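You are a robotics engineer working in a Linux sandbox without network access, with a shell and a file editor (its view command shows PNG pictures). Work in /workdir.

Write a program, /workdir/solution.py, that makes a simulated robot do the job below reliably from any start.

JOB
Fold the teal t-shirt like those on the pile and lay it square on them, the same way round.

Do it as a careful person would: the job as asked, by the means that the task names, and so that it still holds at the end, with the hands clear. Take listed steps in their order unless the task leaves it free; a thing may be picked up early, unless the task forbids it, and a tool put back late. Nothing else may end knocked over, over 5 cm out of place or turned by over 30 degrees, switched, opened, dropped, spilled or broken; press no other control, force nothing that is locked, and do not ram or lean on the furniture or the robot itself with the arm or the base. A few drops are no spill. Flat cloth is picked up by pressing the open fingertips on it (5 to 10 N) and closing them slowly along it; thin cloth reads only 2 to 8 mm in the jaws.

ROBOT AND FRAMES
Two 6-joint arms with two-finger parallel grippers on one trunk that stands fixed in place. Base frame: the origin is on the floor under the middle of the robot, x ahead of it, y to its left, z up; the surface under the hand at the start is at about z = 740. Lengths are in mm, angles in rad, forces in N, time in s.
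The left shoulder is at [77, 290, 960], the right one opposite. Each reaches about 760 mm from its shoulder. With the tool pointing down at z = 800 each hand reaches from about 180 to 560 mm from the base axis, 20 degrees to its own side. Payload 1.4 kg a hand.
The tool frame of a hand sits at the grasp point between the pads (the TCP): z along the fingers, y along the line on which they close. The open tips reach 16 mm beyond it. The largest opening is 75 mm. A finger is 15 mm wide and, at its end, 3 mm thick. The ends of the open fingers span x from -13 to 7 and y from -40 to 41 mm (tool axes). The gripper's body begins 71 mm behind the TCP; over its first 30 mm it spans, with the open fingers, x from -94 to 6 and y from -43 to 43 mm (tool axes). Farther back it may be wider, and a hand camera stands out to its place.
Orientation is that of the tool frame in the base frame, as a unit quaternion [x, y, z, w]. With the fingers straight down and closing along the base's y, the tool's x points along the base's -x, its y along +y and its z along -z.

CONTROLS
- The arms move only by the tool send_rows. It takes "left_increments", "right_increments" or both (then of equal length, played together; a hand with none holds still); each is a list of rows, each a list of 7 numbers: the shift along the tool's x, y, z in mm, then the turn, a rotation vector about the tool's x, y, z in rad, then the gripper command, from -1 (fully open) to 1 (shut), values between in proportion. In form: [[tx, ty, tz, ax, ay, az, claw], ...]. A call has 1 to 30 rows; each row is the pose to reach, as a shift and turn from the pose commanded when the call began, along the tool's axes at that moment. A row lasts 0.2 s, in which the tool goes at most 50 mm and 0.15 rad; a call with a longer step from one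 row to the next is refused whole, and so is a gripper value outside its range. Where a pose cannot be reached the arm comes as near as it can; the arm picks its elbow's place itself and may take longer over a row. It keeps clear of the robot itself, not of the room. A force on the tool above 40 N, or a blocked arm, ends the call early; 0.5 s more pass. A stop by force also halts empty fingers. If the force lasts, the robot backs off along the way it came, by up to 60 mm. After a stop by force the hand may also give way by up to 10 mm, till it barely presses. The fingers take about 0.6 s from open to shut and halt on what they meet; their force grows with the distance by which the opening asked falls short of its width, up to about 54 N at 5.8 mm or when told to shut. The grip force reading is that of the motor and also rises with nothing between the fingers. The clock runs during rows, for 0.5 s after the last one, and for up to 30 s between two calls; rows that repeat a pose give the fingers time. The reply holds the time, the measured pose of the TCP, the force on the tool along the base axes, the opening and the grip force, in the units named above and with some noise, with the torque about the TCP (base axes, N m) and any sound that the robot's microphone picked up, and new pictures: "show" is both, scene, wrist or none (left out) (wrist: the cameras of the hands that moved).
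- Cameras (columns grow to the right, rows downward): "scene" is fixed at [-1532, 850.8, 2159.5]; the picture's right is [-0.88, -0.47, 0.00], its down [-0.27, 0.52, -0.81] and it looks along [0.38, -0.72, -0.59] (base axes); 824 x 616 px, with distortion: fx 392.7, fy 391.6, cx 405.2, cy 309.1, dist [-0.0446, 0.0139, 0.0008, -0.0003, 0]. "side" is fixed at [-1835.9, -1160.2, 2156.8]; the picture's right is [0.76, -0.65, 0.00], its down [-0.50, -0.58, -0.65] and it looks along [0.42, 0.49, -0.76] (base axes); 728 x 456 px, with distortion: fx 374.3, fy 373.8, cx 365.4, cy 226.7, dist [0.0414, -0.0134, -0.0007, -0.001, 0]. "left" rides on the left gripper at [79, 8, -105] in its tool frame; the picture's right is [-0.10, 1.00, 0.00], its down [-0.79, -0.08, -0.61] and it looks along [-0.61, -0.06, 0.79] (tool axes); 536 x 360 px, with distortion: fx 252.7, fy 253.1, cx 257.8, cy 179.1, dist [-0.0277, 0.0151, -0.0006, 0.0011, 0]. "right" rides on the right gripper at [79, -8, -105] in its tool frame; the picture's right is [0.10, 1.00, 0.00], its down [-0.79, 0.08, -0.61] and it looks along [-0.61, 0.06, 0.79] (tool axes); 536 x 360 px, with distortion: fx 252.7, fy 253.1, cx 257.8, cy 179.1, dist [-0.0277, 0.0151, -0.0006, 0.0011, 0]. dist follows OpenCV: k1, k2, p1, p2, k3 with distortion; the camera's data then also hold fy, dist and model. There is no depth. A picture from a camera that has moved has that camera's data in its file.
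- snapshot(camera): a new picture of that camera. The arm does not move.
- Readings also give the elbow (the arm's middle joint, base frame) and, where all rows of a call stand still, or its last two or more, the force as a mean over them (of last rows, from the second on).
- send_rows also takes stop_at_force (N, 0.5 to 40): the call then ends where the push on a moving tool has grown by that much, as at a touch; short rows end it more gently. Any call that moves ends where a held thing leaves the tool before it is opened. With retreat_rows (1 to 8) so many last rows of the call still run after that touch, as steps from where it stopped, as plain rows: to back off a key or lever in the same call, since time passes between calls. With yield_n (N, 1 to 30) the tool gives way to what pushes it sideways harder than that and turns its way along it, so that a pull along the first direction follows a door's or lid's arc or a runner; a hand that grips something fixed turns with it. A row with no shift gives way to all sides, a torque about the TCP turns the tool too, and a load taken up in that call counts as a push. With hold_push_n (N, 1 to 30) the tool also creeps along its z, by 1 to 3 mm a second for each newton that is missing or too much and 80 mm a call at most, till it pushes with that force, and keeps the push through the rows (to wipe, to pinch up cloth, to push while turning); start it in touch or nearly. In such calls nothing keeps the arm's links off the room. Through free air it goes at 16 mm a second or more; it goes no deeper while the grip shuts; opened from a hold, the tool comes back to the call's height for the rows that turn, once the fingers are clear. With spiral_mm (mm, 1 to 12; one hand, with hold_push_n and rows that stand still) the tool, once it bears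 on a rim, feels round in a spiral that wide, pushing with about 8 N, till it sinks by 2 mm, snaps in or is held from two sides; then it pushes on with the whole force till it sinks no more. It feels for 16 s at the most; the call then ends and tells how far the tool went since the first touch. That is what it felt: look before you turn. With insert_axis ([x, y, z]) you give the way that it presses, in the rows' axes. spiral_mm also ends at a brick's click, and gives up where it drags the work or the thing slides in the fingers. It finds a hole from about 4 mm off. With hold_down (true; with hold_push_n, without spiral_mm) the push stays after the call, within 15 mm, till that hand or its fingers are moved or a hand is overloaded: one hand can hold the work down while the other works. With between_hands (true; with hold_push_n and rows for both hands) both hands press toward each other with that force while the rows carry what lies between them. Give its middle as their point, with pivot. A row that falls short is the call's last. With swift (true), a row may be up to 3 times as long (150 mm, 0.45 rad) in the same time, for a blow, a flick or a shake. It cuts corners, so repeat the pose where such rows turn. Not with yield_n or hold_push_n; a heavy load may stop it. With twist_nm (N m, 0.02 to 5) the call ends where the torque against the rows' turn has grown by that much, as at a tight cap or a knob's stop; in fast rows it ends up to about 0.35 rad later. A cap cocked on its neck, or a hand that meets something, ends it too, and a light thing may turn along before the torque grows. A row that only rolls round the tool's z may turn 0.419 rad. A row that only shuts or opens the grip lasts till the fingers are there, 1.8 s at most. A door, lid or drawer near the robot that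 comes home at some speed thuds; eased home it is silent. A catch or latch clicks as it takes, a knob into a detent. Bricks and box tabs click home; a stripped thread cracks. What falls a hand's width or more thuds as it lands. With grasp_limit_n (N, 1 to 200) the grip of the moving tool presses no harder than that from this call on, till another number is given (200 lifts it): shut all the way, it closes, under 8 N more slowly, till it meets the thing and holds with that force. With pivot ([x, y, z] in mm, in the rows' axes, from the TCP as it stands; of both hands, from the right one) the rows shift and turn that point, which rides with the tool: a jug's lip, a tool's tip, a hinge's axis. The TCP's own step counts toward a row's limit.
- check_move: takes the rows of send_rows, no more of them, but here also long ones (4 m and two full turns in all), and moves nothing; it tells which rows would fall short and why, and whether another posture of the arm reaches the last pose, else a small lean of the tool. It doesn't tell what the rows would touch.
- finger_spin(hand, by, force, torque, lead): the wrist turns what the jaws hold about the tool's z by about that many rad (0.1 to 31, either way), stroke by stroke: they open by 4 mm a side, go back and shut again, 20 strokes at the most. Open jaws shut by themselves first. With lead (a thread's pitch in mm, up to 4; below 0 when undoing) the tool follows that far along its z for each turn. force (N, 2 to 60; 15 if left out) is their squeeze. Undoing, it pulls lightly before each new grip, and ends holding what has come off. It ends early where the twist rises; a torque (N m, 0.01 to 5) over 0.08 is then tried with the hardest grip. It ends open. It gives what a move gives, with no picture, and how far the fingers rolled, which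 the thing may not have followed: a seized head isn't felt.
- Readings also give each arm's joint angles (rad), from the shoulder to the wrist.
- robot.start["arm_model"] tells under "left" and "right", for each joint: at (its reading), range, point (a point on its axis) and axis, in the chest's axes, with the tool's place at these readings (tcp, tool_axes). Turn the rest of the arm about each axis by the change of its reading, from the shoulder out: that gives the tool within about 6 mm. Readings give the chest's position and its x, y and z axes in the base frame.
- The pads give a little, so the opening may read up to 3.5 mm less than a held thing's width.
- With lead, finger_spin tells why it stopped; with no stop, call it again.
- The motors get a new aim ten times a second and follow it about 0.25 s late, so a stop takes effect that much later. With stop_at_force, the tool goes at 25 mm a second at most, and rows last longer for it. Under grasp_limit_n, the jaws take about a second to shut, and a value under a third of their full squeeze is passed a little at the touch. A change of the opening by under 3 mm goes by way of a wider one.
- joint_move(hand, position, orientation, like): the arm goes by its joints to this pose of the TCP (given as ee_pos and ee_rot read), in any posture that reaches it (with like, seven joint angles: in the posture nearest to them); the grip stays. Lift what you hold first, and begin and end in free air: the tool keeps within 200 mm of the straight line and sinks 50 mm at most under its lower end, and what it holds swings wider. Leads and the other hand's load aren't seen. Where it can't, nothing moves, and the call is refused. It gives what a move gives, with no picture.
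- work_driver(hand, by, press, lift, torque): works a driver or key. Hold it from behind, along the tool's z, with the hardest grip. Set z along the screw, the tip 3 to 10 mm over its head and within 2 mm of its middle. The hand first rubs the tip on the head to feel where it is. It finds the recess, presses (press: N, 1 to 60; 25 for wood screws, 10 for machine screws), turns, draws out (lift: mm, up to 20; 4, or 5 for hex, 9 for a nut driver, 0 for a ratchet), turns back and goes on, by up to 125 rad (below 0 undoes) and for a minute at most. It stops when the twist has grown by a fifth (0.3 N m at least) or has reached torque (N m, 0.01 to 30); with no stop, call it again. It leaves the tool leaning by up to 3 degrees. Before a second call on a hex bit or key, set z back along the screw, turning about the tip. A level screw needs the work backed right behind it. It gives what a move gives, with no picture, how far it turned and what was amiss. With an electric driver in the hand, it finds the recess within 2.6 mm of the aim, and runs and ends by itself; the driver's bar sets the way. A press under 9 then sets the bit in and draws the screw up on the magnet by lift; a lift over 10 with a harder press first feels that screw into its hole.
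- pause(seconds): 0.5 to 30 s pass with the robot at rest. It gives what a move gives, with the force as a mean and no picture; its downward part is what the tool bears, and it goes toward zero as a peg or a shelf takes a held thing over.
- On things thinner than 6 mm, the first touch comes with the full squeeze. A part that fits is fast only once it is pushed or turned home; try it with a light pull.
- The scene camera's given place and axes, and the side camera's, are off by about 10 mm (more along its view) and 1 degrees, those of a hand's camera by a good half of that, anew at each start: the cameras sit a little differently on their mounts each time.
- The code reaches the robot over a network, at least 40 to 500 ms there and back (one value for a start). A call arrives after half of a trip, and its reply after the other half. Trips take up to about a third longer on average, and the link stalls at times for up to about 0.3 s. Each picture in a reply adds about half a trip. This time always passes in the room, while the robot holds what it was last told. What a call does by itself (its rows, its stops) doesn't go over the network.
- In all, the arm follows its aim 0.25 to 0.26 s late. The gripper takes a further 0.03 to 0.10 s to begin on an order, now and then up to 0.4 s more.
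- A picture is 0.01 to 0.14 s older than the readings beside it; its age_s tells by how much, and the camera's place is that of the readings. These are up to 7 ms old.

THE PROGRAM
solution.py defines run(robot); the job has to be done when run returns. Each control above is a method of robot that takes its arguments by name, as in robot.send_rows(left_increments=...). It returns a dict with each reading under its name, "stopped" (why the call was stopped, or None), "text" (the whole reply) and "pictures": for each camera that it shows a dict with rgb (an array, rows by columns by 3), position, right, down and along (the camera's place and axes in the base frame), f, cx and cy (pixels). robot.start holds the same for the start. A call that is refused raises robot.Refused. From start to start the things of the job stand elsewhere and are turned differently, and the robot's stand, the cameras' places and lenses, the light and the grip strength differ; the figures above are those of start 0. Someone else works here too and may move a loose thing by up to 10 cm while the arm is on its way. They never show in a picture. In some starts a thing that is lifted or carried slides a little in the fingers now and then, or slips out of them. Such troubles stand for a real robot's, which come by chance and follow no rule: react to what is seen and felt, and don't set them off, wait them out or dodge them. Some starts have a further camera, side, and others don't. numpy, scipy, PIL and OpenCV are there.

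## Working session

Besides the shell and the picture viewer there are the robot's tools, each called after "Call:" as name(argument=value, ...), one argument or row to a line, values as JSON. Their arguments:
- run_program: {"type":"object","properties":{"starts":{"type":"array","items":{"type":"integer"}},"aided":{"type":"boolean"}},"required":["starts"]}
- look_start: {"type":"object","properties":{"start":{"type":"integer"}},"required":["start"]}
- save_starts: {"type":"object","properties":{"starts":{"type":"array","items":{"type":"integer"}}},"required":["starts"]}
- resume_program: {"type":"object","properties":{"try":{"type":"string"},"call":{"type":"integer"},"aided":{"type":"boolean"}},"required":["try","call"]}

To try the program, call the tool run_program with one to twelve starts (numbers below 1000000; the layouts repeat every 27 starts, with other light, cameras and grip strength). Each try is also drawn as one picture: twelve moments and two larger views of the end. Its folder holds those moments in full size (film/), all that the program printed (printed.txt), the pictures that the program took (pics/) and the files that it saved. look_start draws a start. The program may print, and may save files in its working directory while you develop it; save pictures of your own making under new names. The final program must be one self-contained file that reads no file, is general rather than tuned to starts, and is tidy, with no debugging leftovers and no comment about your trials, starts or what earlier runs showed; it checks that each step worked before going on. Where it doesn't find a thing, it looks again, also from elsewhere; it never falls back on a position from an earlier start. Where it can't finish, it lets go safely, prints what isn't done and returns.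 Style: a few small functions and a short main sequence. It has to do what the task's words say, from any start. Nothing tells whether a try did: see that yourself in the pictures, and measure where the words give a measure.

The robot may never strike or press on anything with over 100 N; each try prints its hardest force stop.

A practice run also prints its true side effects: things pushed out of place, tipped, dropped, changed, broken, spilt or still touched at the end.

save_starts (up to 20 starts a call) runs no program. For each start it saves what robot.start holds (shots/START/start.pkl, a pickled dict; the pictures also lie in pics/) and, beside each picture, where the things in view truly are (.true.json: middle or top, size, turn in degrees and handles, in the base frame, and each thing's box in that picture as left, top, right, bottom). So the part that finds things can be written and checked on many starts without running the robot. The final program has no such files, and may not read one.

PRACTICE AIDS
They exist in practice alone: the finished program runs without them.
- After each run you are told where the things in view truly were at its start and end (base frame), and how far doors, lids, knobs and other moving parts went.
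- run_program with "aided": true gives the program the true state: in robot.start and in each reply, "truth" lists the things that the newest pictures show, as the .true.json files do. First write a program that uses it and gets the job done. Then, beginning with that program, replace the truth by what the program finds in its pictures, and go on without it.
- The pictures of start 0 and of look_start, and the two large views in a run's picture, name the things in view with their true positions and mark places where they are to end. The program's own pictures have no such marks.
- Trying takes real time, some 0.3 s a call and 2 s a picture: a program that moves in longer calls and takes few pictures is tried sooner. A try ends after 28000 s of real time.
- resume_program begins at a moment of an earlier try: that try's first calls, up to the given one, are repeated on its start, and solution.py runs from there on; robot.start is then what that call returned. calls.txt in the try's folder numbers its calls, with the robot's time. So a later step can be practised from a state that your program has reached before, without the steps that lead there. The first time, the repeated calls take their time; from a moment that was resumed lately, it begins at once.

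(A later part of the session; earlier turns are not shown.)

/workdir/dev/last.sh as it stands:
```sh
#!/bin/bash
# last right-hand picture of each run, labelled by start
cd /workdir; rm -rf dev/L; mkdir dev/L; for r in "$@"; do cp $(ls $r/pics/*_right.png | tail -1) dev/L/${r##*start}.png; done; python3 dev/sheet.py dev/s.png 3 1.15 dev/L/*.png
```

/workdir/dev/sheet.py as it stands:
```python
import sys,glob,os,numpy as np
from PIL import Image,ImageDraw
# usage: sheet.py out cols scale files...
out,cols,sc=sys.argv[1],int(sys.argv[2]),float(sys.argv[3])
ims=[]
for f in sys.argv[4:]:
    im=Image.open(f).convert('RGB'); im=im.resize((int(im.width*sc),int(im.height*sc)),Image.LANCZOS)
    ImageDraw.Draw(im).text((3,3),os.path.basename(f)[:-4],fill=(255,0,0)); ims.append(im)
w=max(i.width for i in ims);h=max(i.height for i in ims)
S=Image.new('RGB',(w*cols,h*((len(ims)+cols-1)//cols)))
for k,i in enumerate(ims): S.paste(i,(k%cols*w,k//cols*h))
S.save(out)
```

Call:
run_program(
  starts=[1061,1062,1064,1066,1067,1068,1069,1070,1083,1090,1099,1101],
)

```text
start 1061: the program ran to its end; ended at 228 s after 99 calls; force stops 0; side effects: none; picture: runs/070_start1061/film.png
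truly, at the start (base frame, mm): teal t-shirt middle [424.0, 31.0, 742.0]; folded teal t-shirt middle [325.0, -420.0, 792.0], turned -100.0 degrees; folded teal t-shirt middle [334.0, -430.0, 771.0], turned -99.0 degrees; folded teal t-shirt middle [329.0, -423.0, 750.0], turned -102.0 degrees
truly, at the end (base frame, mm): teal t-shirt middle [312.0, -431.0, 814.0]; folded teal t-shirt middle [324.0, -427.0, 792.0], turned -100.0 degrees; folded teal t-shirt middle [334.0, -430.0, 771.0], turned -99.0 degrees; folded teal t-shirt middle [329.0, -423.0, 750.0], turned -102.0 degrees

start 1062: the program ran to its end; ended at 189 s after 80 calls; force stops 0; side effects: none; picture: runs/070_start1062/film.png
truly, at the start (base frame, mm): teal t-shirt middle [481.0, 97.0, 742.0]; folded teal t-shirt middle [460.0, -330.0, 792.0], turned -86.0 degrees; folded teal t-shirt middle [473.0, -328.0, 771.0], turned -85.0 degrees; folded teal t-shirt middle [466.0, -325.0, 750.0], turned -88.0 degrees
truly, at the end (base frame, mm): teal t-shirt middle [446.0, -350.0, 815.0]; folded teal t-shirt middle [452.0, -344.0, 792.0], turned -91.0 degrees; folded teal t-shirt middle [473.0, -328.0, 771.0], turned -85.0 degrees; folded teal t-shirt middle [466.0, -325.0, 750.0], turned -88.0 degrees

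start 1064: the program ran to its end; ended at 216 s after 90 calls; force stops 0; side effects: none; picture: runs/070_start1064/film.png
truly, at the start (base frame, mm): teal t-shirt middle [430.0, 78.0, 742.0]; folded teal t-shirt middle [371.0, -405.0, 792.0], turned -89.0 degrees; folded teal t-shirt middle [384.0, -404.0, 771.0], turned -88.0 degrees; folded teal t-shirt middle [376.0, -401.0, 750.0], turned -90.0 degrees
truly, at the end (base frame, mm): teal t-shirt middle [370.0, -417.0, 814.0]; folded teal t-shirt middle [372.0, -412.0, 792.0], turned -88.0 degrees; folded teal t-shirt middle [384.0, -405.0, 771.0], turned -88.0 degrees; folded teal t-shirt middle [376.0, -401.0, 750.0], turned -90.0 degrees

start 1066: the program ran to its end; ended at 233 s after 93 calls; force stops 0; side effects: none; picture: runs/070_start1066/film.png
truly, at the start (base frame, mm): teal t-shirt middle [424.0, 61.0, 742.0]; folded teal t-shirt middle [365.0, -415.0, 792.0], turned -122.0 degrees; folded teal t-shirt middle [370.0, -418.0, 771.0], turned -121.0 degrees; folded teal t-shirt middle [367.0, -410.0, 750.0], turned -124.0 degrees
truly, at the end (base frame, mm): teal t-shirt middle [354.0, -419.0, 814.0]; folded teal t-shirt middle [369.0, -424.0, 792.0], turned -122.0 degrees; folded teal t-shirt middle [379.0, -407.0, 771.0], turned -130.0 degrees; folded teal t-shirt middle [363.0, -413.0, 750.0], turned -121.0 degrees

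start 1067: the program ran to its end; ended at 250 s after 94 calls; force stops 0; side effects: none; picture: runs/070_start1067/film.png
truly, at the start (base frame, mm): teal t-shirt middle [426.0, 61.0, 742.0]; folded teal t-shirt middle [383.0, -398.0, 792.0], turned -92.0 degrees; folded teal t-shirt middle [394.0, -401.0, 771.0], turned -91.0 degrees; folded teal t-shirt middle [387.0, -397.0, 750.0], turned -94.0 degrees
truly, at the end (base frame, mm): teal t-shirt middle [378.0, -402.0, 811.0]; folded teal t-shirt middle [389.0, -372.0, 792.0], turned -98.0 degrees; folded teal t-shirt middle [392.0, -372.0, 771.0], turned -106.0 degrees

start 1068: the program ran to its end; ended at 221 s after 91 calls; force stops 0; side effects: none; picture: runs/070_start1068/film.png
truly, at the start (base frame, mm): teal t-shirt middle [441.0, 37.0, 742.0]; folded teal t-shirt middle [309.0, -431.0, 792.0], turned -82.0 degrees; folded teal t-shirt middle [321.0, -426.0, 771.0], turned -81.0 degrees; folded teal t-shirt middle [315.0, -422.0, 750.0], turned -83.0 degrees
truly, at the end (base frame, mm): teal t-shirt middle [313.0, -438.0, 813.0]; folded teal t-shirt middle [309.0, -433.0, 792.0], turned -82.0 degrees; folded teal t-shirt middle [321.0, -426.0, 771.0], turned -81.0 degrees; folded teal t-shirt middle [315.0, -422.0, 750.0], turned -83.0 degrees

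start 1069: the program ran to its end; ended at 189 s after 81 calls; force stops 0; side effects: none; picture: runs/070_start1069/film.png
truly, at the start (base frame, mm): teal t-shirt middle [496.0, 123.0, 742.0]; folded teal t-shirt middle [393.0, -320.0, 792.0], turned -102.0 degrees; folded teal t-shirt middle [402.0, -331.0, 771.0], turned -101.0 degrees; folded teal t-shirt middle [397.0, -322.0, 750.0], turned -104.0 degrees
truly, at the end (base frame, mm): teal t-shirt middle [385.0, -314.0, 814.0]; folded teal t-shirt middle [402.0, -298.0, 792.0], turned -109.0 degrees; folded teal t-shirt middle [408.0, -290.0, 771.0], turned -118.0 degrees; folded teal t-shirt middle [393.0, -328.0, 750.0], turned -101.0 degrees

start 1070: the program ran to its end; ended at 189 s after 84 calls; force stops 0; side effects: none; picture: runs/070_start1070/film.png
truly, at the start (base frame, mm): teal t-shirt middle [451.0, 56.0, 742.0]; folded teal t-shirt middle [382.0, -382.0, 792.0], turned -66.0 degrees; folded teal t-shirt middle [392.0, -384.0, 771.0], turned -65.0 degrees; folded teal t-shirt middle [384.0, -380.0, 750.0], turned -67.0 degrees
truly, at the end (base frame, mm): teal t-shirt middle [387.0, -385.0, 813.0]; folded teal t-shirt middle [383.0, -385.0, 792.0], turned -66.0 degrees; folded teal t-shirt middle [392.0, -384.0, 771.0], turned -65.0 degrees; folded teal t-shirt middle [384.0, -380.0, 750.0], turned -67.0 degrees

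start 1083: the program ran to its end; ended at 192 s after 81 calls; force stops 0; side effects: none; picture: runs/070_start1083/film.png
truly, at the start (base frame, mm): teal t-shirt middle [488.0, 110.0, 742.0]; folded teal t-shirt middle [469.0, -346.0, 792.0], turned -104.0 degrees; folded teal t-shirt middle [478.0, -356.0, 771.0], turned -103.0 degrees; folded teal t-shirt middle [473.0, -347.0, 750.0], turned -105.0 degrees
truly, at the end (base frame, mm): teal t-shirt middle [451.0, -352.0, 821.0]; folded teal t-shirt middle [473.0, -363.0, 797.0], turned -110.0 degrees; folded teal t-shirt middle [455.0, -417.0, 792.0], turned -103.0 degrees; folded teal t-shirt middle [469.0, -355.0, 750.0], turned -102.0 degrees

start 1090: the program ran to its end; ended at 242 s after 92 calls; force stops 0; side effects: none; picture: runs/070_start1090/film.png
truly, at the start (base frame, mm): teal t-shirt middle [437.0, 91.0, 742.0]; folded teal t-shirt middle [339.0, -372.0, 792.0], turned -114.0 degrees; folded teal t-shirt middle [346.0, -376.0, 771.0], turned -113.0 degrees; folded teal t-shirt middle [342.0, -366.0, 750.0], turned -116.0 degrees
truly, at the end (base frame, mm): teal t-shirt middle [329.0, -370.0, 814.0]; folded teal t-shirt middle [336.0, -380.0, 792.0], turned -113.0 degrees; folded teal t-shirt middle [345.0, -376.0, 771.0], turned -113.0 degrees

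start 1099: the program ran to its end; ended at 222 s after 82 calls; force stops 0; side effects: none; picture: runs/070_start1099/film.png
truly, at the start (base frame, mm): teal t-shirt middle [438.0, 126.0, 742.0]; folded teal t-shirt middle [294.0, -314.0, 792.0], turned -103.0 degrees; folded teal t-shirt middle [303.0, -325.0, 771.0], turned -102.0 degrees; folded teal t-shirt middle [298.0, -316.0, 750.0], turned -104.0 degrees
truly, at the end (base frame, mm): teal t-shirt middle [293.0, -317.0, 815.0]; folded teal t-shirt middle [292.0, -327.0, 792.0], turned -104.0 degrees; folded teal t-shirt middle [303.0, -325.0, 771.0], turned -102.0 degrees

start 1101: the program ran to its end; ended at 204 s after 91 calls; force stops 0; side effects: none; picture: runs/070_start1101/film.png
truly, at the start (base frame, mm): teal t-shirt middle [464.0, -8.0, 742.0]; folded teal t-shirt middle [451.0, -473.0, 792.0], turned -107.0 degrees; folded teal t-shirt middle [459.0, -481.0, 771.0], turned -106.0 degrees; folded teal t-shirt middle [454.0, -472.0, 750.0], turned -109.0 degrees
truly, at the end (base frame, mm): teal t-shirt middle [445.0, -476.0, 815.0]; folded teal t-shirt middle [449.0, -483.0, 792.0], turned -106.0 degrees; folded teal t-shirt middle [459.0, -481.0, 771.0], turned -106.0 degrees; folded teal t-shirt middle [454.0, -472.0, 750.0], turned -109.0 degrees
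```

```bash
cd /workdir; grep . runs/070_*/printed.txt; dev/last.sh runs/070_*
```

```text
(no output)
```

View /workdir/dev/s.png

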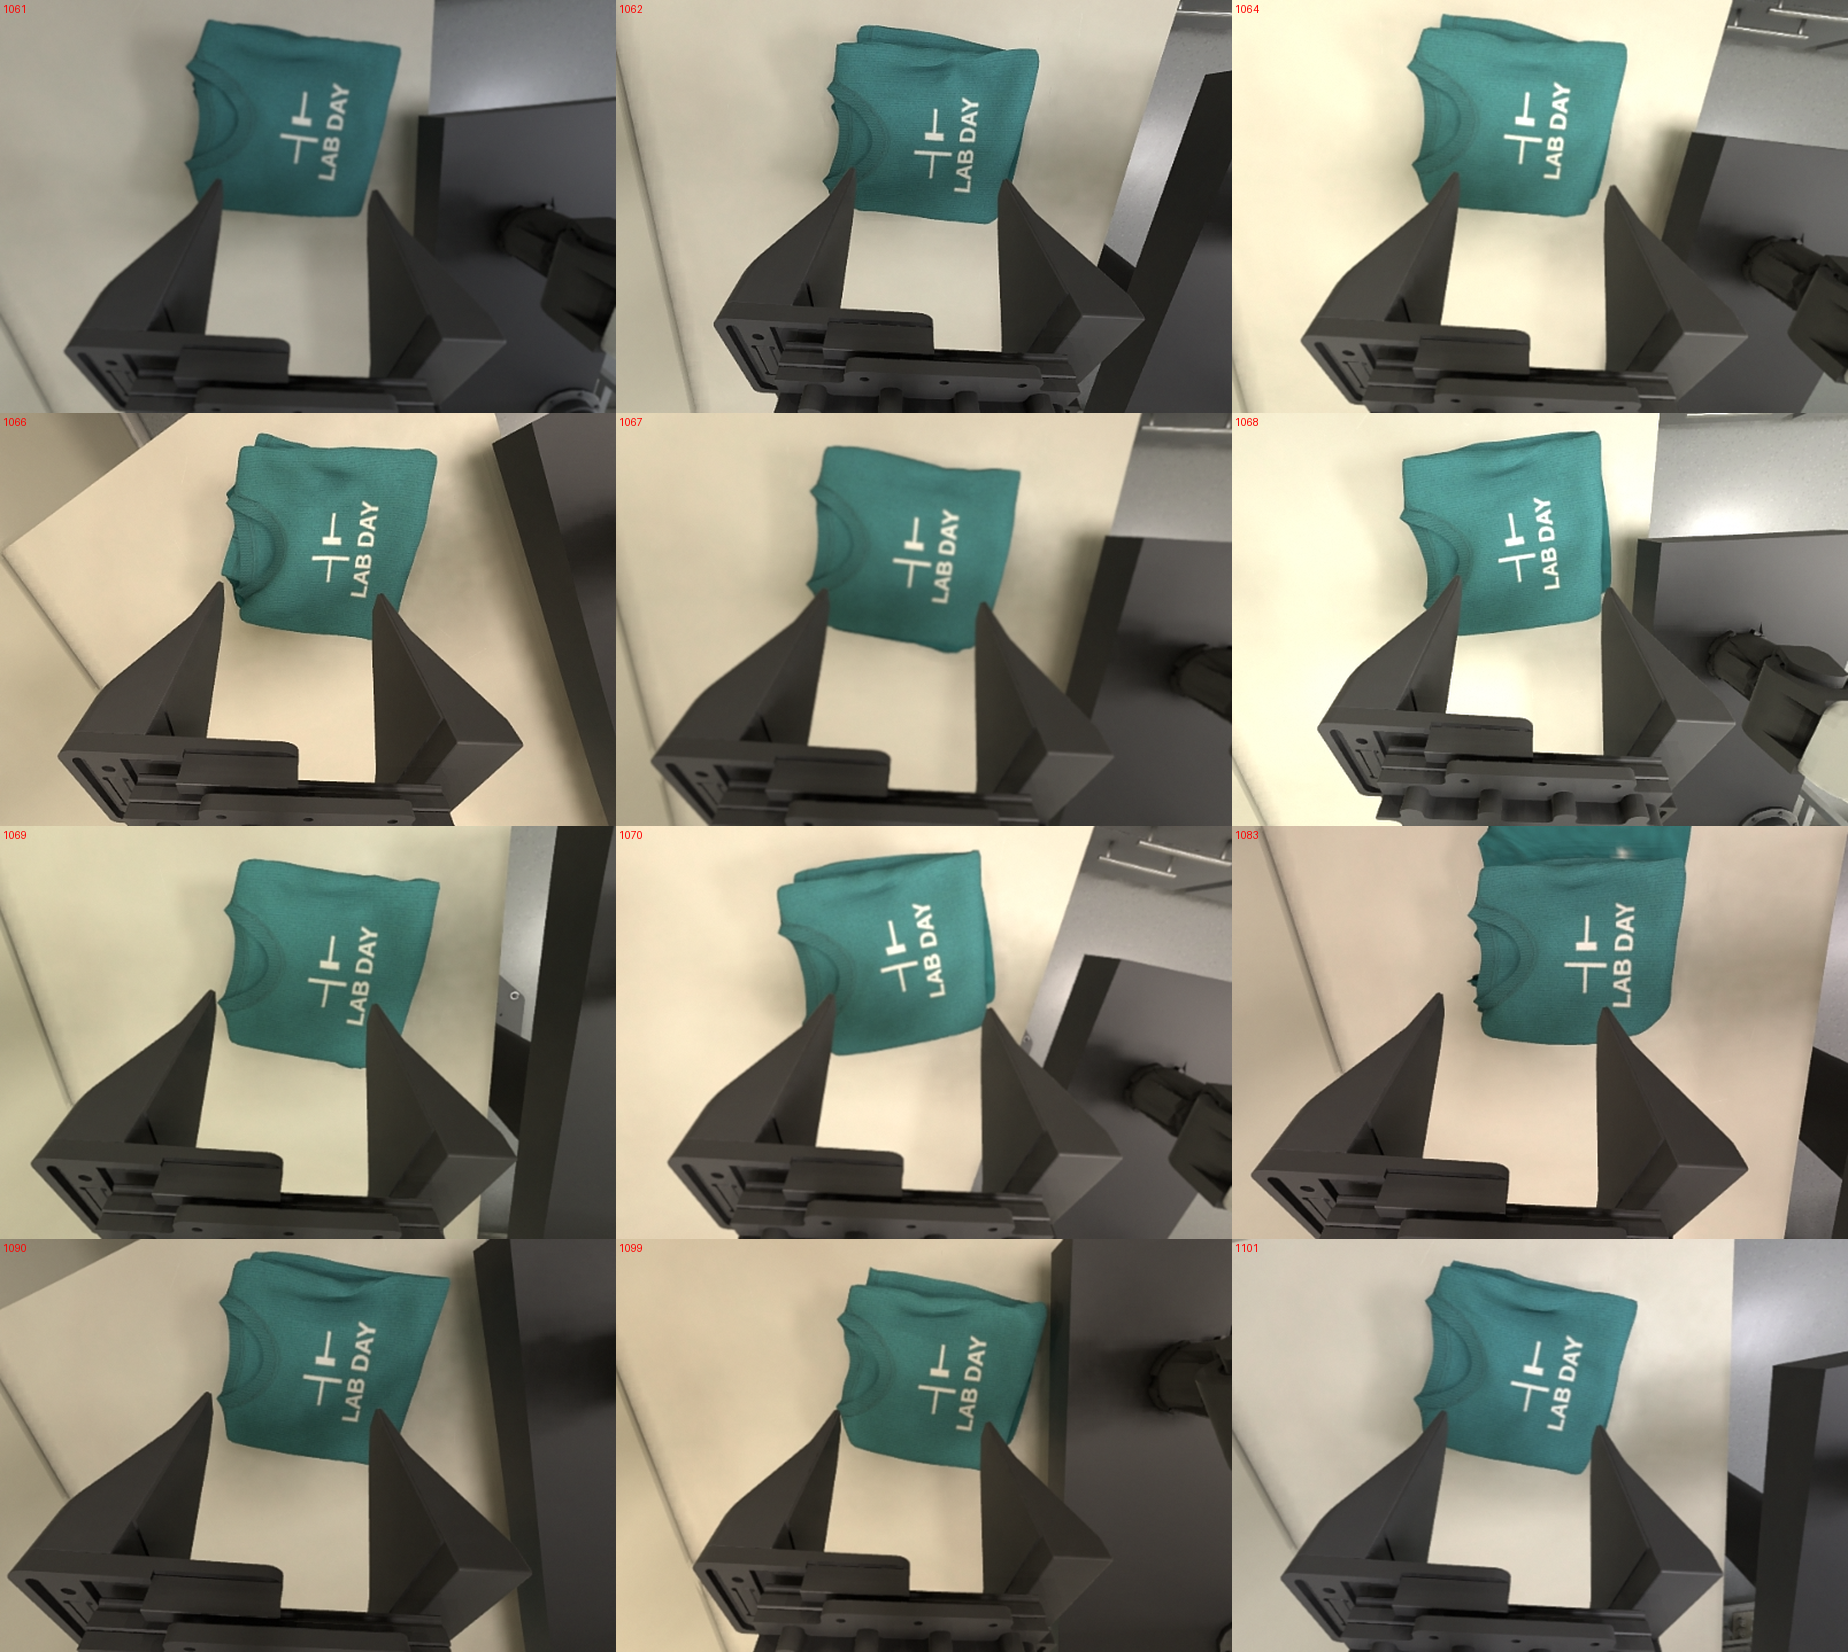

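```bash
cd /workdir; md5sum solution.py dev/final_070.py; wc -l solution.py; ls dev | head -100; ls runs | tail -20
```

```text
a4612f165d7d074044b10abdfb154e2f  solution.py
a4612f165d7d074044b10abdfb154e2f  dev/final_070.py
886 solution.py
L
all0.png
all10.png
all20.png
base.py
beam.py
brief.sh
c2.py
c3.py
c4.py
c5.py
c6.py
c7.py
c8.py
c9.py
cal.pkl
cal2.pkl
caltest.py
col.py
dry.py
e1.py
e2.py
ends.py
final.sh
final_034.py
final_044.py
final_061.py
final_070.py
geo.py
geo2.py
geo3.py
harness.py
hooks.py
kin.py
last.sh
list.py
m1.py
m1056
m2.py
m3.py
m4.py
mk.sh
old_e_fold.py
old_f_stack.py
p1.py
pnp.py
pr.py
prof.py
r1.py
reach.py
reach2.py
replay.py
s.png
sheet.py
sl.py
src_032
src_034
src_044
sweep.pkl
sweep.py
t.png
t1.py
t10.py
t11.py
t12.py
t13.py
t14.py
t15.py
t2.py
t3.py
t4.py
t5.py
t6.py
t7.py
t8.py
t9.py
top.py
u0.py
u1.py
u2.py
u3.py
u4.py
u5.py
v1.py
v2.py
vis.py
w1.py
w2.py
w3.py
w4.py
w5.py
w6.py
x1.py
x2.py
x3.py
x4.py
x5.py
x6.py
x7.py
x8.py
061_start1065
062_start1056
063_start1056
065_start1056
066_start1056
067_start1056
068_start1056
069_start46
070_start1061
070_start1062
070_start1064
070_start1066
070_start1067
070_start1068
070_start1069
070_start1070
070_start1083
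070_start1090
070_start1099
070_start1101
```

```bash
cd /workdir; cat src/a_head.py src/b_arms.py
```

```text
"""Folds the teal t-shirt like those on the pile and lays it square on them."""
from collections import namedtuple
from contextlib import suppress

import cv2
import numpy as np
from scipy.ndimage import gaussian_filter1d, map_coordinates
from scipy.optimize import least_squares
from scipy.spatial.transform import Rotation

TABLE = 740.0       # height of the work top, mm
TIP = 16.0          # the fingertips lie this far beyond the TCP
OPEN = 75.0         # widest opening of the jaws
PILE_TOP = 62.0     # height of the pile above the table
BEAM_X = 165.0      # front of the robot's cross-beam, which is as high as the pile's top
WORK_X = 243.0      # the hem lies this far ahead while the shirt is folded
HAND_ROOM = 108.0   # least distance between the two hands' fingertips
TABLE_RGB = (206, 196, 167)     # each camera is balanced so that the work top has this colour
UP = np.array([0.0, 0.0, 1.0])

# Half outlines as (along, across) in mm: the flat shirt from its hem, a folded one from its middle.
SHIRT_HALF = [(0, 166.5), (262, 166), (249, 203), (334, 257), (346.5, 252.5), (377.5, 200),
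              (404, 150), (435, 70), (448, 52.5), (437, 30), (432, 0)]
FOLDED_HALF = [(-110, 0), (-109, 70), (-100, 85), (0, 90), (83, 92), (97, 68), (110, 49),
               (100, 28), (96, 0)]

Pose = namedtuple("Pose", "tip axes gap")       # fingertips' middle, tool axes, opening
Camera = namedtuple("Camera", "matrix dist axes place")
View = namedtuple("View", "hand joints picture rgb")


class Trouble(Exception):
    """A step that did not work."""


# ---------------------------------------------------------------- geometry

def turn(vector):
    """Rotation matrix of a rotation vector."""
    return cv2.Rodrigues(np.asarray(vector, float))[0]


def turn_between(a, b):
    """Rotation vector that takes the axes a to the axes b."""
    return Rotation.from_matrix(b @ a.T).as_rotvec()


def heading(degrees):
    return np.array([np.cos(np.radians(degrees)), np.sin(np.radians(degrees)), 0.0])


def pointing(yaw, lean=0.0, toward=None):
    """Tool axes: fingers down and turned by yaw, then with the tips leaning toward a heading."""
    tilt = np.radians(lean) * np.cross(heading(yaw if toward is None else toward), UP)
    return turn(tilt) @ turn(np.radians(yaw) * UP) @ np.diag([-1.0, 1.0, -1.0])


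def tilted(yaw, ahead=0.0, leftward=0.0, roll=0.0):
    """Tool axes with the tips leaning ahead and to the left of a heading, rolled anticlockwise."""
    toward = yaw + np.degrees(np.arctan2(leftward, ahead))
    return pointing(yaw + roll, np.hypot(ahead, leftward), toward)


def raised(pose, by, gap=None):
    return Pose(pose.tip + by * UP, pose.axes, pose.gap if gap is None else gap)


class Frame(namedtuple("Frame", "x y yaw")):
    """Where a thing lies: its origin and the heading of its collar."""

    def at(self, along, across, height=0.0):
        origin = np.array([self.x, self.y, TABLE + height])
        return origin + along * heading(self.yaw) + across * heading(self.yaw + 90)

    def moved(self, along, across):
        return Frame(*self.at(along, across)[:2], self.yaw)

    def toward(self, other, share):
        return Frame(*(np.array(self) + share * (np.array(other) - self)))

    def local(self, points):
        axes = np.array([heading(self.yaw)[:2], heading(self.yaw + 90)[:2]])
        return (np.asarray(points)[..., :2] - [self.x, self.y]) @ axes.T


def joined(left, right):
    """A whole outline from its two halves."""
    right = np.array(right, float)
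    return np.vstack([left, right[right[:, 1] > 0][::-1] * [1, -1]])


class Shirt(namedtuple("Shirt", "frame spread width start beside", defaults=((1, -1), 186.0, 0.0, None))):
    """The shirt on the table: its frame, the sides that are still spread out (1 left, -1 right), its
    width between the side folds, how far along its near end lies, and the pile once it lies beside it."""

    def outline(self):
        folded = [(self.start, self.width / 2), (422, self.width / 2)] + SHIRT_HALF[-4:]
        return joined(*(SHIRT_HALF if side in self.spread else folded for side in (1, -1)))

    @property
    def halved(self):
        return self.start > 120

    @property
    def middle(self):
        return self.frame.moved((self.start + 445) / 2, 0)

    def beyond(self, points):
        return outside(self.frame.local(points), self.outline())


def outside(points, outline):
    """Signed distance of points from an outline, positive outside it."""
    side = np.roll(outline, -1, 0) - outline
    offset = points[:, None] - outline
    share = np.clip((offset * side).sum(2) / (side * side).sum(1), 0, 1)
    distance = np.linalg.norm(offset - share[..., None] * side, axis=2).min(1)
    spans = (offset[..., 1] > 0) != (offset[..., 1] > side[:, 1])
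    left = (side[:, 0] * offset[..., 1] - side[:, 1] * offset[..., 0]) * side[:, 1] > 0
    return np.where((spans & left).sum(1) % 2, -distance, distance)


SHIRT = joined(SHIRT_HALF, SHIRT_HALF)
FOLDED = joined(FOLDED_HALF, FOLDED_HALF)


# ---------------------------------------------------------------- arms

class Hand:
    """One arm: its kinematics, its calibration and the pose that it was last given."""
    JOINTS = [0, 1, 3, 4, 5, 6]
    FRICTION_LAG = np.radians([0.35, 1.2, 1.0, 0.8, 0.7, 0.7])

    def __init__(self, start, side):
        model = start["arm_model"][side]
        chest, origin = np.array(start["chest axes"]).T, np.array(start["chest position"])
        self.side, self.sign = side, 1 if side == "left" else -1
        self.zero, self.range, points, axes = (
            np.array(model[key])[self.JOINTS] for key in ("at", "range", "point", "axis"))
        self.points, self.hinges = points @ chest.T + origin, axes @ chest.T
        self.tcp = chest @ model["tcp"] + origin
        self.tool = Rotation.from_matrix(chest @ np.array(model["tool_axes"]).T).as_matrix()
        self.offset = np.zeros(6)       # true joint angles less the read ones
        self.shift = np.zeros(3)        # true place of the arm less the read one
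        self.mount = np.zeros(6)        # turn and shift of the camera on its mount
        colours = start["pictures"][side]["rgb"].reshape(-1, 3)
        self.balance = TABLE_RGB / np.median(colours[colours[:, 0] >= np.percentile(colours[:, 0], 85)], axis=0)
        self.gap = OPEN
        self.taken_from = None          # where it last pinched an edge, and the way off the cloth
        self.astray = False             # the robot's own aim may differ from the pose last given
        self.restart(start)

    def restart(self, reply):
        """Takes the measured pose for the commanded one."""
        self.joints, self.lead = self.read_joints(reply), np.zeros(6)
        self.sent = self.forward(self.joints)[:2]

    def read_joints(self, reply):
        return np.array(reply[self.side + "_joint angles"])[self.JOINTS]

    def forward(self, joints):
        """TCP, tool axes, and the joints' points and axes."""
        spin, shift, points, hinges = np.eye(3), np.zeros(3), [], []
        for point, hinge, angle in zip(self.points, self.hinges, joints - self.zero):
            points.append(spin @ point + shift)
            hinges.append(spin @ hinge)
            spin = spin @ turn(hinge * angle)
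            shift = points[-1] - spin @ point
        return spin @ self.tcp + shift, spin @ self.tool, np.array(points), np.array(hinges)

    def truly(self, joints):
        """The same for the real arm that has these readings."""
        tcp, axes, points, hinges = self.forward(joints + self.offset)
        return tcp + self.shift, axes, points + self.shift, hinges

    def pose_at(self, joints):
        tcp, axes = self.truly(joints)[:2]
        return Pose(tcp + TIP * axes[:, 2], axes, self.gap)

    @property
    def pose(self):
        return self.pose_at(self.joints)

    def solve(self, pose, joints=None, margin=0.04):
        """The joint readings that truly give a pose, and by how much they miss it."""
        joints = self.joints if joints is None else joints
        low, high = self.range[:, 0] + margin, self.range[:, 1] - margin
        low[2], high[2] = 0.48, high[2] - 0.1       # the elbow stays well bent
        for _ in range(40):
            tcp, axes, points, hinges = self.truly(joints)
            tip = tcp + TIP * axes[:, 2]
            miss = np.r_[pose.tip - tip, 100 * turn_between(axes, pose.axes)]
            slopes = np.vstack([np.cross(hinges, tip - points).T, 100 * hinges.T])
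            for _ in range(2):
                step = np.linalg.solve(slopes.T @ slopes + 30 * np.eye(6), slopes.T @ miss)
                slopes[:, ((joints <= low) & (step < 0)) | ((joints >= high) & (step > 0))] = 0
            longest = np.abs(step).max()
            joints = np.clip(joints + step * min(1, 0.3 / (longest + 1e-9)), low, high)
            if longest < 5e-4:
                break
        return joints, np.linalg.norm(miss)

    def reaching(self, tip, axes, gap, hinge=None, bent=0.95):
        """A pose at this point that leans about the hinge just enough to keep the elbow bent."""
        tip, leans = np.array(tip, float), np.arange(0, 66, 2)
        if hinge is None:
            hinge = np.cross(tip - self.points[0], UP)
        else:
            leans = sorted([*leans, *-leans[1:]], key=abs)
        for lean in np.radians(leans):
            pose = Pose(tip, turn(lean * hinge / np.linalg.norm(hinge)) @ axes, gap)
            joints, miss = self.solve(pose, self.zero, 0.1)
            if miss < 1 and joints[2] > bent:
                return pose
        raise Trouble(f"the {self.side} hand does not reach {np.round(tip)}")

    def command(self, pose):
        """The pose to send for a true one: calibrated, and led so as to overcome friction."""
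        joints = self.solve(pose)[0]
        self.lead = np.clip(self.lead + 4 * (joints - self.joints),
                            -self.FRICTION_LAG, self.FRICTION_LAG)
        self.joints, self.gap = joints, pose.gap
        return (*self.forward(joints + self.lead)[:2], pose.gap)

    def view(self, reply):
        picture = reply["pictures"][self.side]
        return View(self, self.read_joints(reply), picture, (picture["rgb"] * self.balance).astype(np.float32))

    def camera(self, view):
        """The camera of a view, where it truly was."""
        picture = view.picture
        read_tcp, read_axes = self.forward(view.joints)[:2]
        tcp, axes = self.truly(view.joints)[:2]
        looks = np.array([picture["right"], picture["down"], picture["along"]]).T
        place = read_axes.T @ (picture["position"] - read_tcp) + self.mount[3:]
        matrix = np.array([[picture["f"], 0, picture["cx"]],
                           [0, picture.get("fy", picture["f"]), picture["cy"]], [0, 0, 1]])
        return Camera(matrix, np.array(picture.get("dist", np.zeros(5)), float),
                      axes @ turn(self.mount[:3]) @ read_axes.T @ looks, tcp + axes @ place)


def between(a, b, share):
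    return Pose(a[0] + share * (b[0] - a[0]), turn(share * turn_between(a[1], b[1])) @ a[1],
                a[2] + share * (b[2] - a[2]))


def rows_needed(a, b, step, spin):
    return int(np.ceil(max(np.linalg.norm(b[0] - a[0]) / step,
                           np.linalg.norm(turn_between(a[1], b[1])) / spin, 1e-6)))


class Arms:
    """Moves the two hands together through true poses."""

    def __init__(self, robot):
        self.robot, self.reply = robot, robot.start
        self.left, self.right = Hand(robot.start, "left"), Hand(robot.start, "right")
        self.hands = (self.left, self.right)

    def move(self, routes, step=32.0, rows=1, rest=0, look=False, pressing=False):
        """Leads each hand through its list of poses, `step` mm a row; returns its views if asked.

        A hand that is `pressing` is aimed below the table, and need not be able to get there."""
        last = {hand: hand.pose for hand in routes}
        sent = {hand: [(*hand.sent, hand.gap)] for hand in routes}
        for goals in zip(*routes.values()):
            goals = dict(zip(routes, goals))
            count = max(rows, *(rows_needed(last[h], goals[h], step, 0.11) for h in routes))
            for k in range(1, count + 1):
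                aims = {h: h.command(between(last[h], goals[h], k / count)) for h in routes}
                parts = max(rows_needed(sent[h][-1], aims[h], 48, 0.145) for h in routes)
                for hand, path in sent.items():
                    path += [between(path[-1], aims[hand], (n + 1) / parts) for n in range(parts)]
            last = goals
        paths = {hand: path[1:] + path[-1:] * rest for hand, path in sent.items()}
        total = len(next(iter(paths.values())))
        for first in range(0, total, 30):
            self.send({hand: path[first:first + 30] for hand, path in paths.items()},
                      "wrist" if look and first + 30 >= total else "none", pressing)
        return self.views(routes) if look else None

    def send(self, paths, show, pressing):
        rows = {}
        for hand, path in paths.items():
            tcp, axes = hand.sent
            rows[hand.side + "_increments"] = [
                [*(axes.T @ (p - tcp)).tolist(), *(axes.T @ turn_between(axes, r)).tolist(),
                 float(np.clip(1 - 2 * gap / OPEN, -1, 1))] for p, r, gap in path]
            hand.sent = path[-1][:2]
        self.reply = self.robot.send_rows(show=show, **rows)
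        if self.reply["stopped"] or self.fell_short:
            for hand in paths:
                hand.astray = True
            if self.reply["stopped"] or not pressing:
                for hand in paths:
                    hand.restart(self.reply)
                raise Trouble(self.reply["stopped"] or "a hand could not get where it had to")

    @property
    def fell_short(self):
        return "out of reach" in self.reply["text"]

    def views(self, hands):
        return [hand.view(self.reply) for hand in hands]

    def settle(self, hands):
        """Ties the robot's own aim to the pose that was last given; in free air only."""
        for hand in [hand for hand in hands if hand.astray]:
            with suppress(self.robot.Refused):
                self.reply = self.robot.joint_move(
                    hand=hand.side, position=hand.sent[0].tolist(),
                    orientation=Rotation.from_matrix(hand.sent[1]).as_quat().tolist())
                hand.astray = False

    def other(self, hand):
        return self.right if hand is self.left else self.left

    def push(self, hand):
        return self.reply[hand.side + "_wrist_force"][2]

    def holds(self, hand):
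        return hand.gap == 0 and 0.8 < self.reply[hand.side + "_gripper_width"] < 18
```

```bash
cd /workdir; cat src/e_fold.py src/f_stack.py
```

```text
# ---------------------------------------------------------------- gripping

def press(arms, poses, force=7.0):
    """Lowers the fingertips till they bear on the table; returns how deep each hand is aimed."""
    depth = {hand: -2.0 for hand in poses}
    for slack in (2, 2, 2, 2, 2, 3, 4):
        arms.move({h: [raised(poses[h], -depth[h])] for h in poses}, step=7, rest=1, pressing=True)
        lacking = {h: force - arms.push(h) for h in poses if force - arms.push(h) > slack}
        if not lacking or arms.fell_short:
            return depth
        for hand in lacking:
            depth[hand] += min(1.3 * lacking[hand] + 1, 7)
    raise Trouble("the fingers did not find the table")


def check_grips(arms, hands):
    if not all(arms.holds(hand) for hand in hands):
        raise Trouble("the cloth is not in the fingers")


def crowding(tips):
    """By how much the fingertips of two hands side by side lack the room that the grippers need."""
    apart = sum(hand.sign * tip[1] for hand, tip in tips.items())
    return max(0.0, HAND_ROOM - apart) if len(tips) == 2 else 0.0


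def take_edge(arms, shirt, grips, span=45.0, bite=36.0, height=3.0):
    """Pinches the cloth across its edge: one finger comes down beside it, the other on it.

    `grips` gives each hand's pose at the edge and the way into the cloth. Returns by how much
    each hand found the edge shifted."""
    shift = {hand: 0.0 for hand in grips}

    def at(hand, gap, inside):
        pose, inward = grips[hand]
        slope = abs(pose.axes[2, 1])
        way = inward * np.sqrt(1 - slope ** 2) + slope * UP
        return Pose(pose.tip + shift[hand] + inside * inward + gap / 2 * way, pose.axes, gap)

    empty = list(grips)
    for _ in range(3):
        views = arms.move({h: [raised(at(h, span, -9), 40 + height)] for h in empty}, rest=2, look=True)
        shift.update({v.hand: edge_shift(v, shirt, grips[v.hand][0].tip, height) for v in views})
        lacking = crowding({h: at(h, 0, 0).tip for h in grips})
        for hand in empty:
            shift[hand][1] += hand.sign * lacking / len(empty)
            hand.taken_from = (at(hand, 0, bite - 8), -grips[hand][1])
        with suppress(Trouble):
            arms.move({h: [raised(at(h, span, -9), 32)] for h in empty}, step=10)
            depth = press(arms, {h: at(h, span, -9) for h in empty})
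            arms.move({h: [raised(at(h, 0, bite), -depth[h])] for h in empty}, rows=6, rest=1, pressing=True)
        empty = [hand for hand in grips if not arms.holds(hand)]
        if not empty:
            return shift
        arms.move({h: [raised(h.pose, 30, max(h.gap, 24))] for h in empty}, step=10)
        arms.settle(empty)
    raise Trouble("the fingers do not get hold of the cloth")


def slide(arms, strokes):
    """Presses on the shirt and pushes it over the table, each hand from its first pose to its second."""
    arms.move({h: [raised(strokes[h][0], 90) if h in strokes else stand_by(h)] for h in arms.hands})
    arms.move({h: [raised(start, 22)] for h, (start, _) in strokes.items()})
    depth = press(arms, {h: start for h, (start, _) in strokes.items()})
    arms.move({h: [raised(end, -depth[h])] for h, (_, end) in strokes.items()}, step=14, rest=1)
    arms.move({h: [raised(end, 20), raised(end, 65)] for h, (_, end) in strokes.items()})


def swing(arms, routes, step):
    """Carries cloth over. If that is cut short, what is still held is laid down all the same."""
    try:
        arms.move(routes, step)
    except Trouble:
        arms.move({hand: route[-2:] for hand, route in routes.items()}, step)


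def brush_off(hand, way):
    """The poses that let a flap go and stroke its end flat in the direction `way`."""
    return [hand.reaching(hand.pose.tip + ahead * way + up * UP, hand.pose.axes, 24)
            for ahead, up in ((8, 9), (36, 9), (30, 50))]


def let_go(arms):
    """Lays back whatever is held, opens the hands and takes them up and apart."""
    held = {hand: hand.taken_from for hand in arms.hands if arms.holds(hand) and hand.taken_from}
    with suppress(Trouble):
        if held:
            arms.move({h: [between(h.pose, raised(pose, 60), 0.5), raised(pose, 10), raised(pose, 12, 24)]
                       for h, (pose, _) in held.items()}, step=20, rows=3)
            arms.move({h: brush_off(h, outward) for h, (_, outward) in held.items()}, step=16)
    for lift, rows in ((8, 3), (70, 1)):
        with suppress(Trouble):
            arms.move({h: [raised(h.pose, lift * (h.pose.tip[2] < 900), max(h.gap, 24))]
                       for h in arms.hands}, rows=rows)
    for hand in sorted(arms.hands, key=lambda h: h.sign * h.pose.tip[1]):
        with suppress(Trouble):
            arms.move({hand: [Pose(np.array([350, hand.sign * 190, 920.0]), pointing(0), OPEN)]})
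    arms.settle(arms.hands)


# ---------------------------------------------------------------- the steps

def next_side(shirt):
    """The side to fold in next: that whose hem corner the opposite hand reaches best."""
    return min(shirt.spread, key=lambda side: shirt.frame.at(0, side * 166) @ [-0.5, side, 0])


def draw_out(arms, shirt):
    """Slides the shirt away from the trunk by its shoulders, if its hem is too near to fold."""
    def lacking():
        return WORK_X - shirt.frame.at(0, next_side(shirt) * 166)[0]

    if lacking() < 24:
        return shirt
    way = np.array([lacking() - 10, 0, 0])
    ends = {h: h.reaching(shirt.frame.at(380, h.sign * 125) + way, pointing(0), 20) for h in arms.hands}
    slide(arms, {h: (end._replace(tip=end.tip - way), end) for h, end in ends.items()})
    shirt = locate(arms, shirt._replace(frame=shirt.frame._replace(x=shirt.frame.x + way[0])))
    if lacking() > 34:
        raise Trouble("the shirt did not slide")
    return shirt


def fold_side(arms, shirt):
    """Folds a side in with its sleeve: the hand of that side takes the cuff, the other reaches
    across for the hem's corner. As they lift, they draw the shirt squarely before the robot."""
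    frame, side = shirt.frame, next_side(shirt)
    near, far = arms.hands[::side]
    goal = Frame(WORK_X, side * (50 if len(shirt.spread) == 2 else 8), 0)
    along = {near: 330, far: 28 + max(0, 208 - frame.at(28, side * 150)[0])}
    edge, crease, shift = {near: 254.5, far: 166}, 85, {near: 0.0, far: 0.0}

    def at(hand, frame, across, height, lean, roll=0.0):
        tip = frame.at(along[hand], side * across, height) + shift[hand]
        back, bent = (np.interp(tip[0], [235, 290], [-13, -5]), 0.62) if hand is far else (0, 0.95)
        return hand.reaching(tip, tilted(frame.yaw, back, side * lean, side * roll), 0, bent=bent)

    def swung(hand, frame, angle):
        out, up, _ = (edge[hand] - 30 - crease) * heading(angle)
        share = angle / 180
        lean, roll = (36, 0) if hand is far else (-14 * share, 10 - 35 * share)
        return at(hand, frame, crease + out, 8 + 0.8 * up + 10 * share, lean, roll)

    hem, cuff = at(far, frame, edge[far], 0, -3), at(near, frame, edge[near], 0, -6, 10)
    arms.move({near: [Pose(np.array([430, side * 400, 920.0]), pointing(0), 45)],
               far: [Pose(np.array([310, hem.tip[1] - side * 70, 820.0]), hem.axes, 45)]})
    shift.update(take_edge(arms, shirt, {far: (hem, heading(frame.yaw - side * 90))}))
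    arms.move({far: [raised(far.pose, 18), at(far, frame, edge[far] - 38, 14, 36)]})
    arms.move({near: [raised(cuff, 130, 45)]})
    shift.update(take_edge(arms, shirt, {near: (cuff, heading(frame.yaw - side * 80))}))
    arms.move({h: [swung(h, frame, 12), swung(h, frame.toward(goal, 0.3), 26), swung(h, goal, 26),
                   swung(h, goal, 50), swung(h, goal, 70)] for h in along}, step=20)
    check_grips(arms, along)
    swing(arms, {h: [swung(h, goal, angle) for angle in (90, 110, 125, 140, 155, 170, 180)] for h in along}, 25)
    arms.move({h: [raised(h.pose, 3, 24)] for h in along}, rows=3)
    arms.move({far: [far.pose._replace(tip=far.pose.tip - 50 * far.pose.axes[:, 2]),
                     Pose(np.array([320, -side * 170, 860.0]), pointing(0), OPEN)]})
    with suppress(Trouble):
        arms.move({near: brush_off(near, heading(goal.yaw - side * 90))}, step=16)
    return locate(arms, shirt._replace(frame=goal, spread=tuple(s for s in shirt.spread if s != side)))


def fold_in_half(arms, shirt):
    """Takes the hem in both hands and lays it just short of the collar."""
    frame, hem, landing = shirt.frame, shirt.start, 418

    def at(hand, along, height):
        return hand.reaching(frame.at(along, hand.sign * 62, height),
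                             tilted(frame.yaw, 0, -hand.sign * 28, -hand.sign * 90), 0)

    def swung(hand, angle):
        back, up, _ = ((landing - hem) / 2 - 30) * heading(angle)
        return at(hand, (landing + hem) / 2 - back, 10 + 0.75 * up + 24 * angle / 180)

    grips = {h: (at(h, hem, 0), heading(frame.yaw)) for h in arms.hands}
    arms.move({h: [Pose(pose.tip + [70, h.sign * 20, 90], pose.axes, 45)] for h, (pose, _) in grips.items()})
    take_edge(arms, shirt, grips, height=6)
    arms.move({h: [swung(h, angle) for angle in (5, 20, 40, 60, 80, 100)] for h in grips}, step=28)
    check_grips(arms, grips)
    swing(arms, {h: [swung(h, angle) for angle in (120, 140, 160, 170, 180)] for h in grips}, 28)
    arms.move({h: [raised(h.pose, 3, 24)] for h in grips}, rows=3)
    with suppress(Trouble):
        arms.move({h: brush_off(h, heading(frame.yaw)) for h in grips}, step=16)
    return locate(arms, shirt._replace(start=(landing + hem) / 2 + 10))


def clear_of_beam(frame, margin):
    """The place for a folded shirt, moved ahead if a corner would touch the robot's cross-beam."""
    lacking = BEAM_X + margin + np.abs(heading(frame.yaw)) @ [112, 80, 0] - frame.x
    return frame.moved(max(lacking, 0), 0)


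def bring_to_pile(arms, shirt):
    """Slides and turns the folded shirt till it lies side by side with the pile."""
    hand, pile = find_pile(arms, shirt)
    shirt, goal = shirt._replace(beside=pile), clear_of_beam(pile.moved(0, -hand.sign * 252), 25)
    for _ in range(4):
        middle = shirt.middle
        if np.hypot(*goal.local(middle.at(0, 0))) < 25 and abs(goal.yaw - middle.yaw) < 12:
            return shirt
        stroke = (middle, middle.toward(goal, 1.07))        # the cloth lags behind the fingers
        slide(arms, {hand: [hand.reaching(frame.at(-20, 0, 12), pointing(frame.yaw), 60, heading(frame.yaw - 90))
                            for frame in stroke]})
        shirt = locate(arms, shirt._replace(frame=goal.moved(-(shirt.start + 445) / 2, 0)))
    raise Trouble("the folded shirt did not slide")


def reach_over(hand, frame, along, onward, height, lean, gap=0.0, ahead=0.0):
    """A pose over a folded shirt. `onward` and `lean` count toward the hand's own side."""
    tip = frame.at(along, hand.sign * onward, height)
    tip[0] = max(tip[0], BEAM_X + 45)
    axes = tilted(frame.yaw, ahead + np.interp(tip[0], [220, 280], [-12, 10]), -hand.sign * lean)
    return hand.reaching(tip, axes, gap, heading(frame.yaw - 90), 0.8)


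def lay_on_pile(arms, shirt):
    """Takes the side of the folded shirt that is farther from the pile, turns the shirt over like a
    page and draws it up onto the pile. Its other side stays down, so that no flap falls open."""
    hand, pile = find_pile(arms, shirt)
    middle, goal, half = shirt.middle, clear_of_beam(pile.moved(3, 0), 10), shirt.width / 2
    edge, end = reach_over(hand, middle, 0, -half, 0, -5), half - 35
    ahead = max(0, np.degrees(np.arcsin(edge.axes[:, 2] @ heading(middle.yaw))) - 10)

    def at(frame, *place):      # keeps the lean with which the edge is reached, so as not to twist it
        return reach_over(hand, frame, 0, *place, ahead=ahead)

    arms.move({hand: [at(middle, -half, 120, -5, 65)]})
    take_edge(arms, shirt, {hand: (edge, heading(middle.yaw + hand.sign * 90))}, 65, 25, 10)
    arms.move({hand: [at(middle, 28 - half, 25, -5)]}, step=20)
    hand.taken_from = None
    over = [at(middle, 50 - half, 63, 0), at(middle, 90 - half, 101, 5),
            at(middle, half - 50, 115, 10), at(middle, half + 10, 115, 15)]
    against = [at(goal, -90, PILE_TOP + 63, 20), at(goal, -45, PILE_TOP + 68, 24)]
    onto = [at(goal, -25, PILE_TOP + 70, 25), at(goal, end - 20, PILE_TOP + 50, 25),
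            at(goal, end, PILE_TOP + 18, 25)]
    for route, step in ((over, 22), (against, 4.5), (onto, 22)):      # it meets the pile gently
        check_grips(arms, [hand])
        swing(arms, {hand: route}, step)
    arms.move({hand: [raised(hand.pose, 2, 30)]}, rows=3)
    arms.move({hand: [at(goal, end + 25, PILE_TOP + 42, 25, 30), at(goal, end + 25, PILE_TOP + 90, 20, 30)]}, step=14)
    smooth(arms, hand, goal)
    check_stack(arms, hand, pile)


def smooth(arms, hand, frame):
    """Strokes the shirt on the pile flat toward the two corners that were lifted."""
    for inner, outer in ((45, 70), (-50, -88)):
        stroke = ((inner, 0, 85), (inner, 5, 36), (outer, 100, 26), (outer, 105, 85))
        with suppress(Trouble):
            arms.move({hand: [reach_over(hand, frame, along, onward, PILE_TOP + up, 20)
                              for along, onward, up in stroke]}, step=16)


def check_stack(arms, hand, pile):
    """Sees to it that no cloth lies beside the pile and that the print is uppermost in its middle."""
    view = look_down(arms, hand, pile)
    rim = edge_points(view, PILE_TOP + 8, lambda p: np.median(outside(pile.local(p), FOLDED)) < 250)
    if len(rim) < 40 or np.percentile(outside(pile.local(rim), FOLDED), 90) > 35:
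        raise Trouble("the shirt does not lie within the pile's edges")
    rgb, camera = view.rgb, hand.camera(view)
    pale = np.argwhere((cloth_mask(rgb) == 0) & (rgb.min(2) > 1.2 * np.median(rgb[cloth_mask(rgb) > 0, 1])))
    marks = pile.local(on_level(camera, rays(camera, pale[::2, ::-1]), PILE_TOP + 25))
    marks = marks[outside(marks, FOLDED) < -20]
    if len(marks) < 60 or np.median(np.abs(marks[:, 1])) > 33:
        raise Trouble("the print does not lie uppermost in the middle of the pile")


def attempt(arms, step, shirt):
    """Does a step; where it fails, lets go, finds the shirt again and repeats it."""
    arms.settle(arms.hands)
    for _ in range(3):
        try:
            return step(arms, shirt)
        except Trouble as trouble:
            print(f"Trying again: {trouble}.")
            let_go(arms)
            shirt = locate(arms, shirt)
    return step(arms, shirt)


def run(robot):
    arms = Arms(robot)
    undone = "the shirt is not folded and not on the pile"
    try:
        shirt = survey(arms)
        for step in (draw_out, fold_side, fold_side, fold_in_half):
            shirt = attempt(arms, step, shirt)
        undone = "the shirt is folded but does not lie square on the pile"
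        shirt = attempt(arms, bring_to_pile, shirt)
        attempt(arms, lay_on_pile, shirt)
    except (Trouble, robot.Refused) as trouble:
        let_go(arms)
        print(f"Not done: {undone} ({trouble}).")
```

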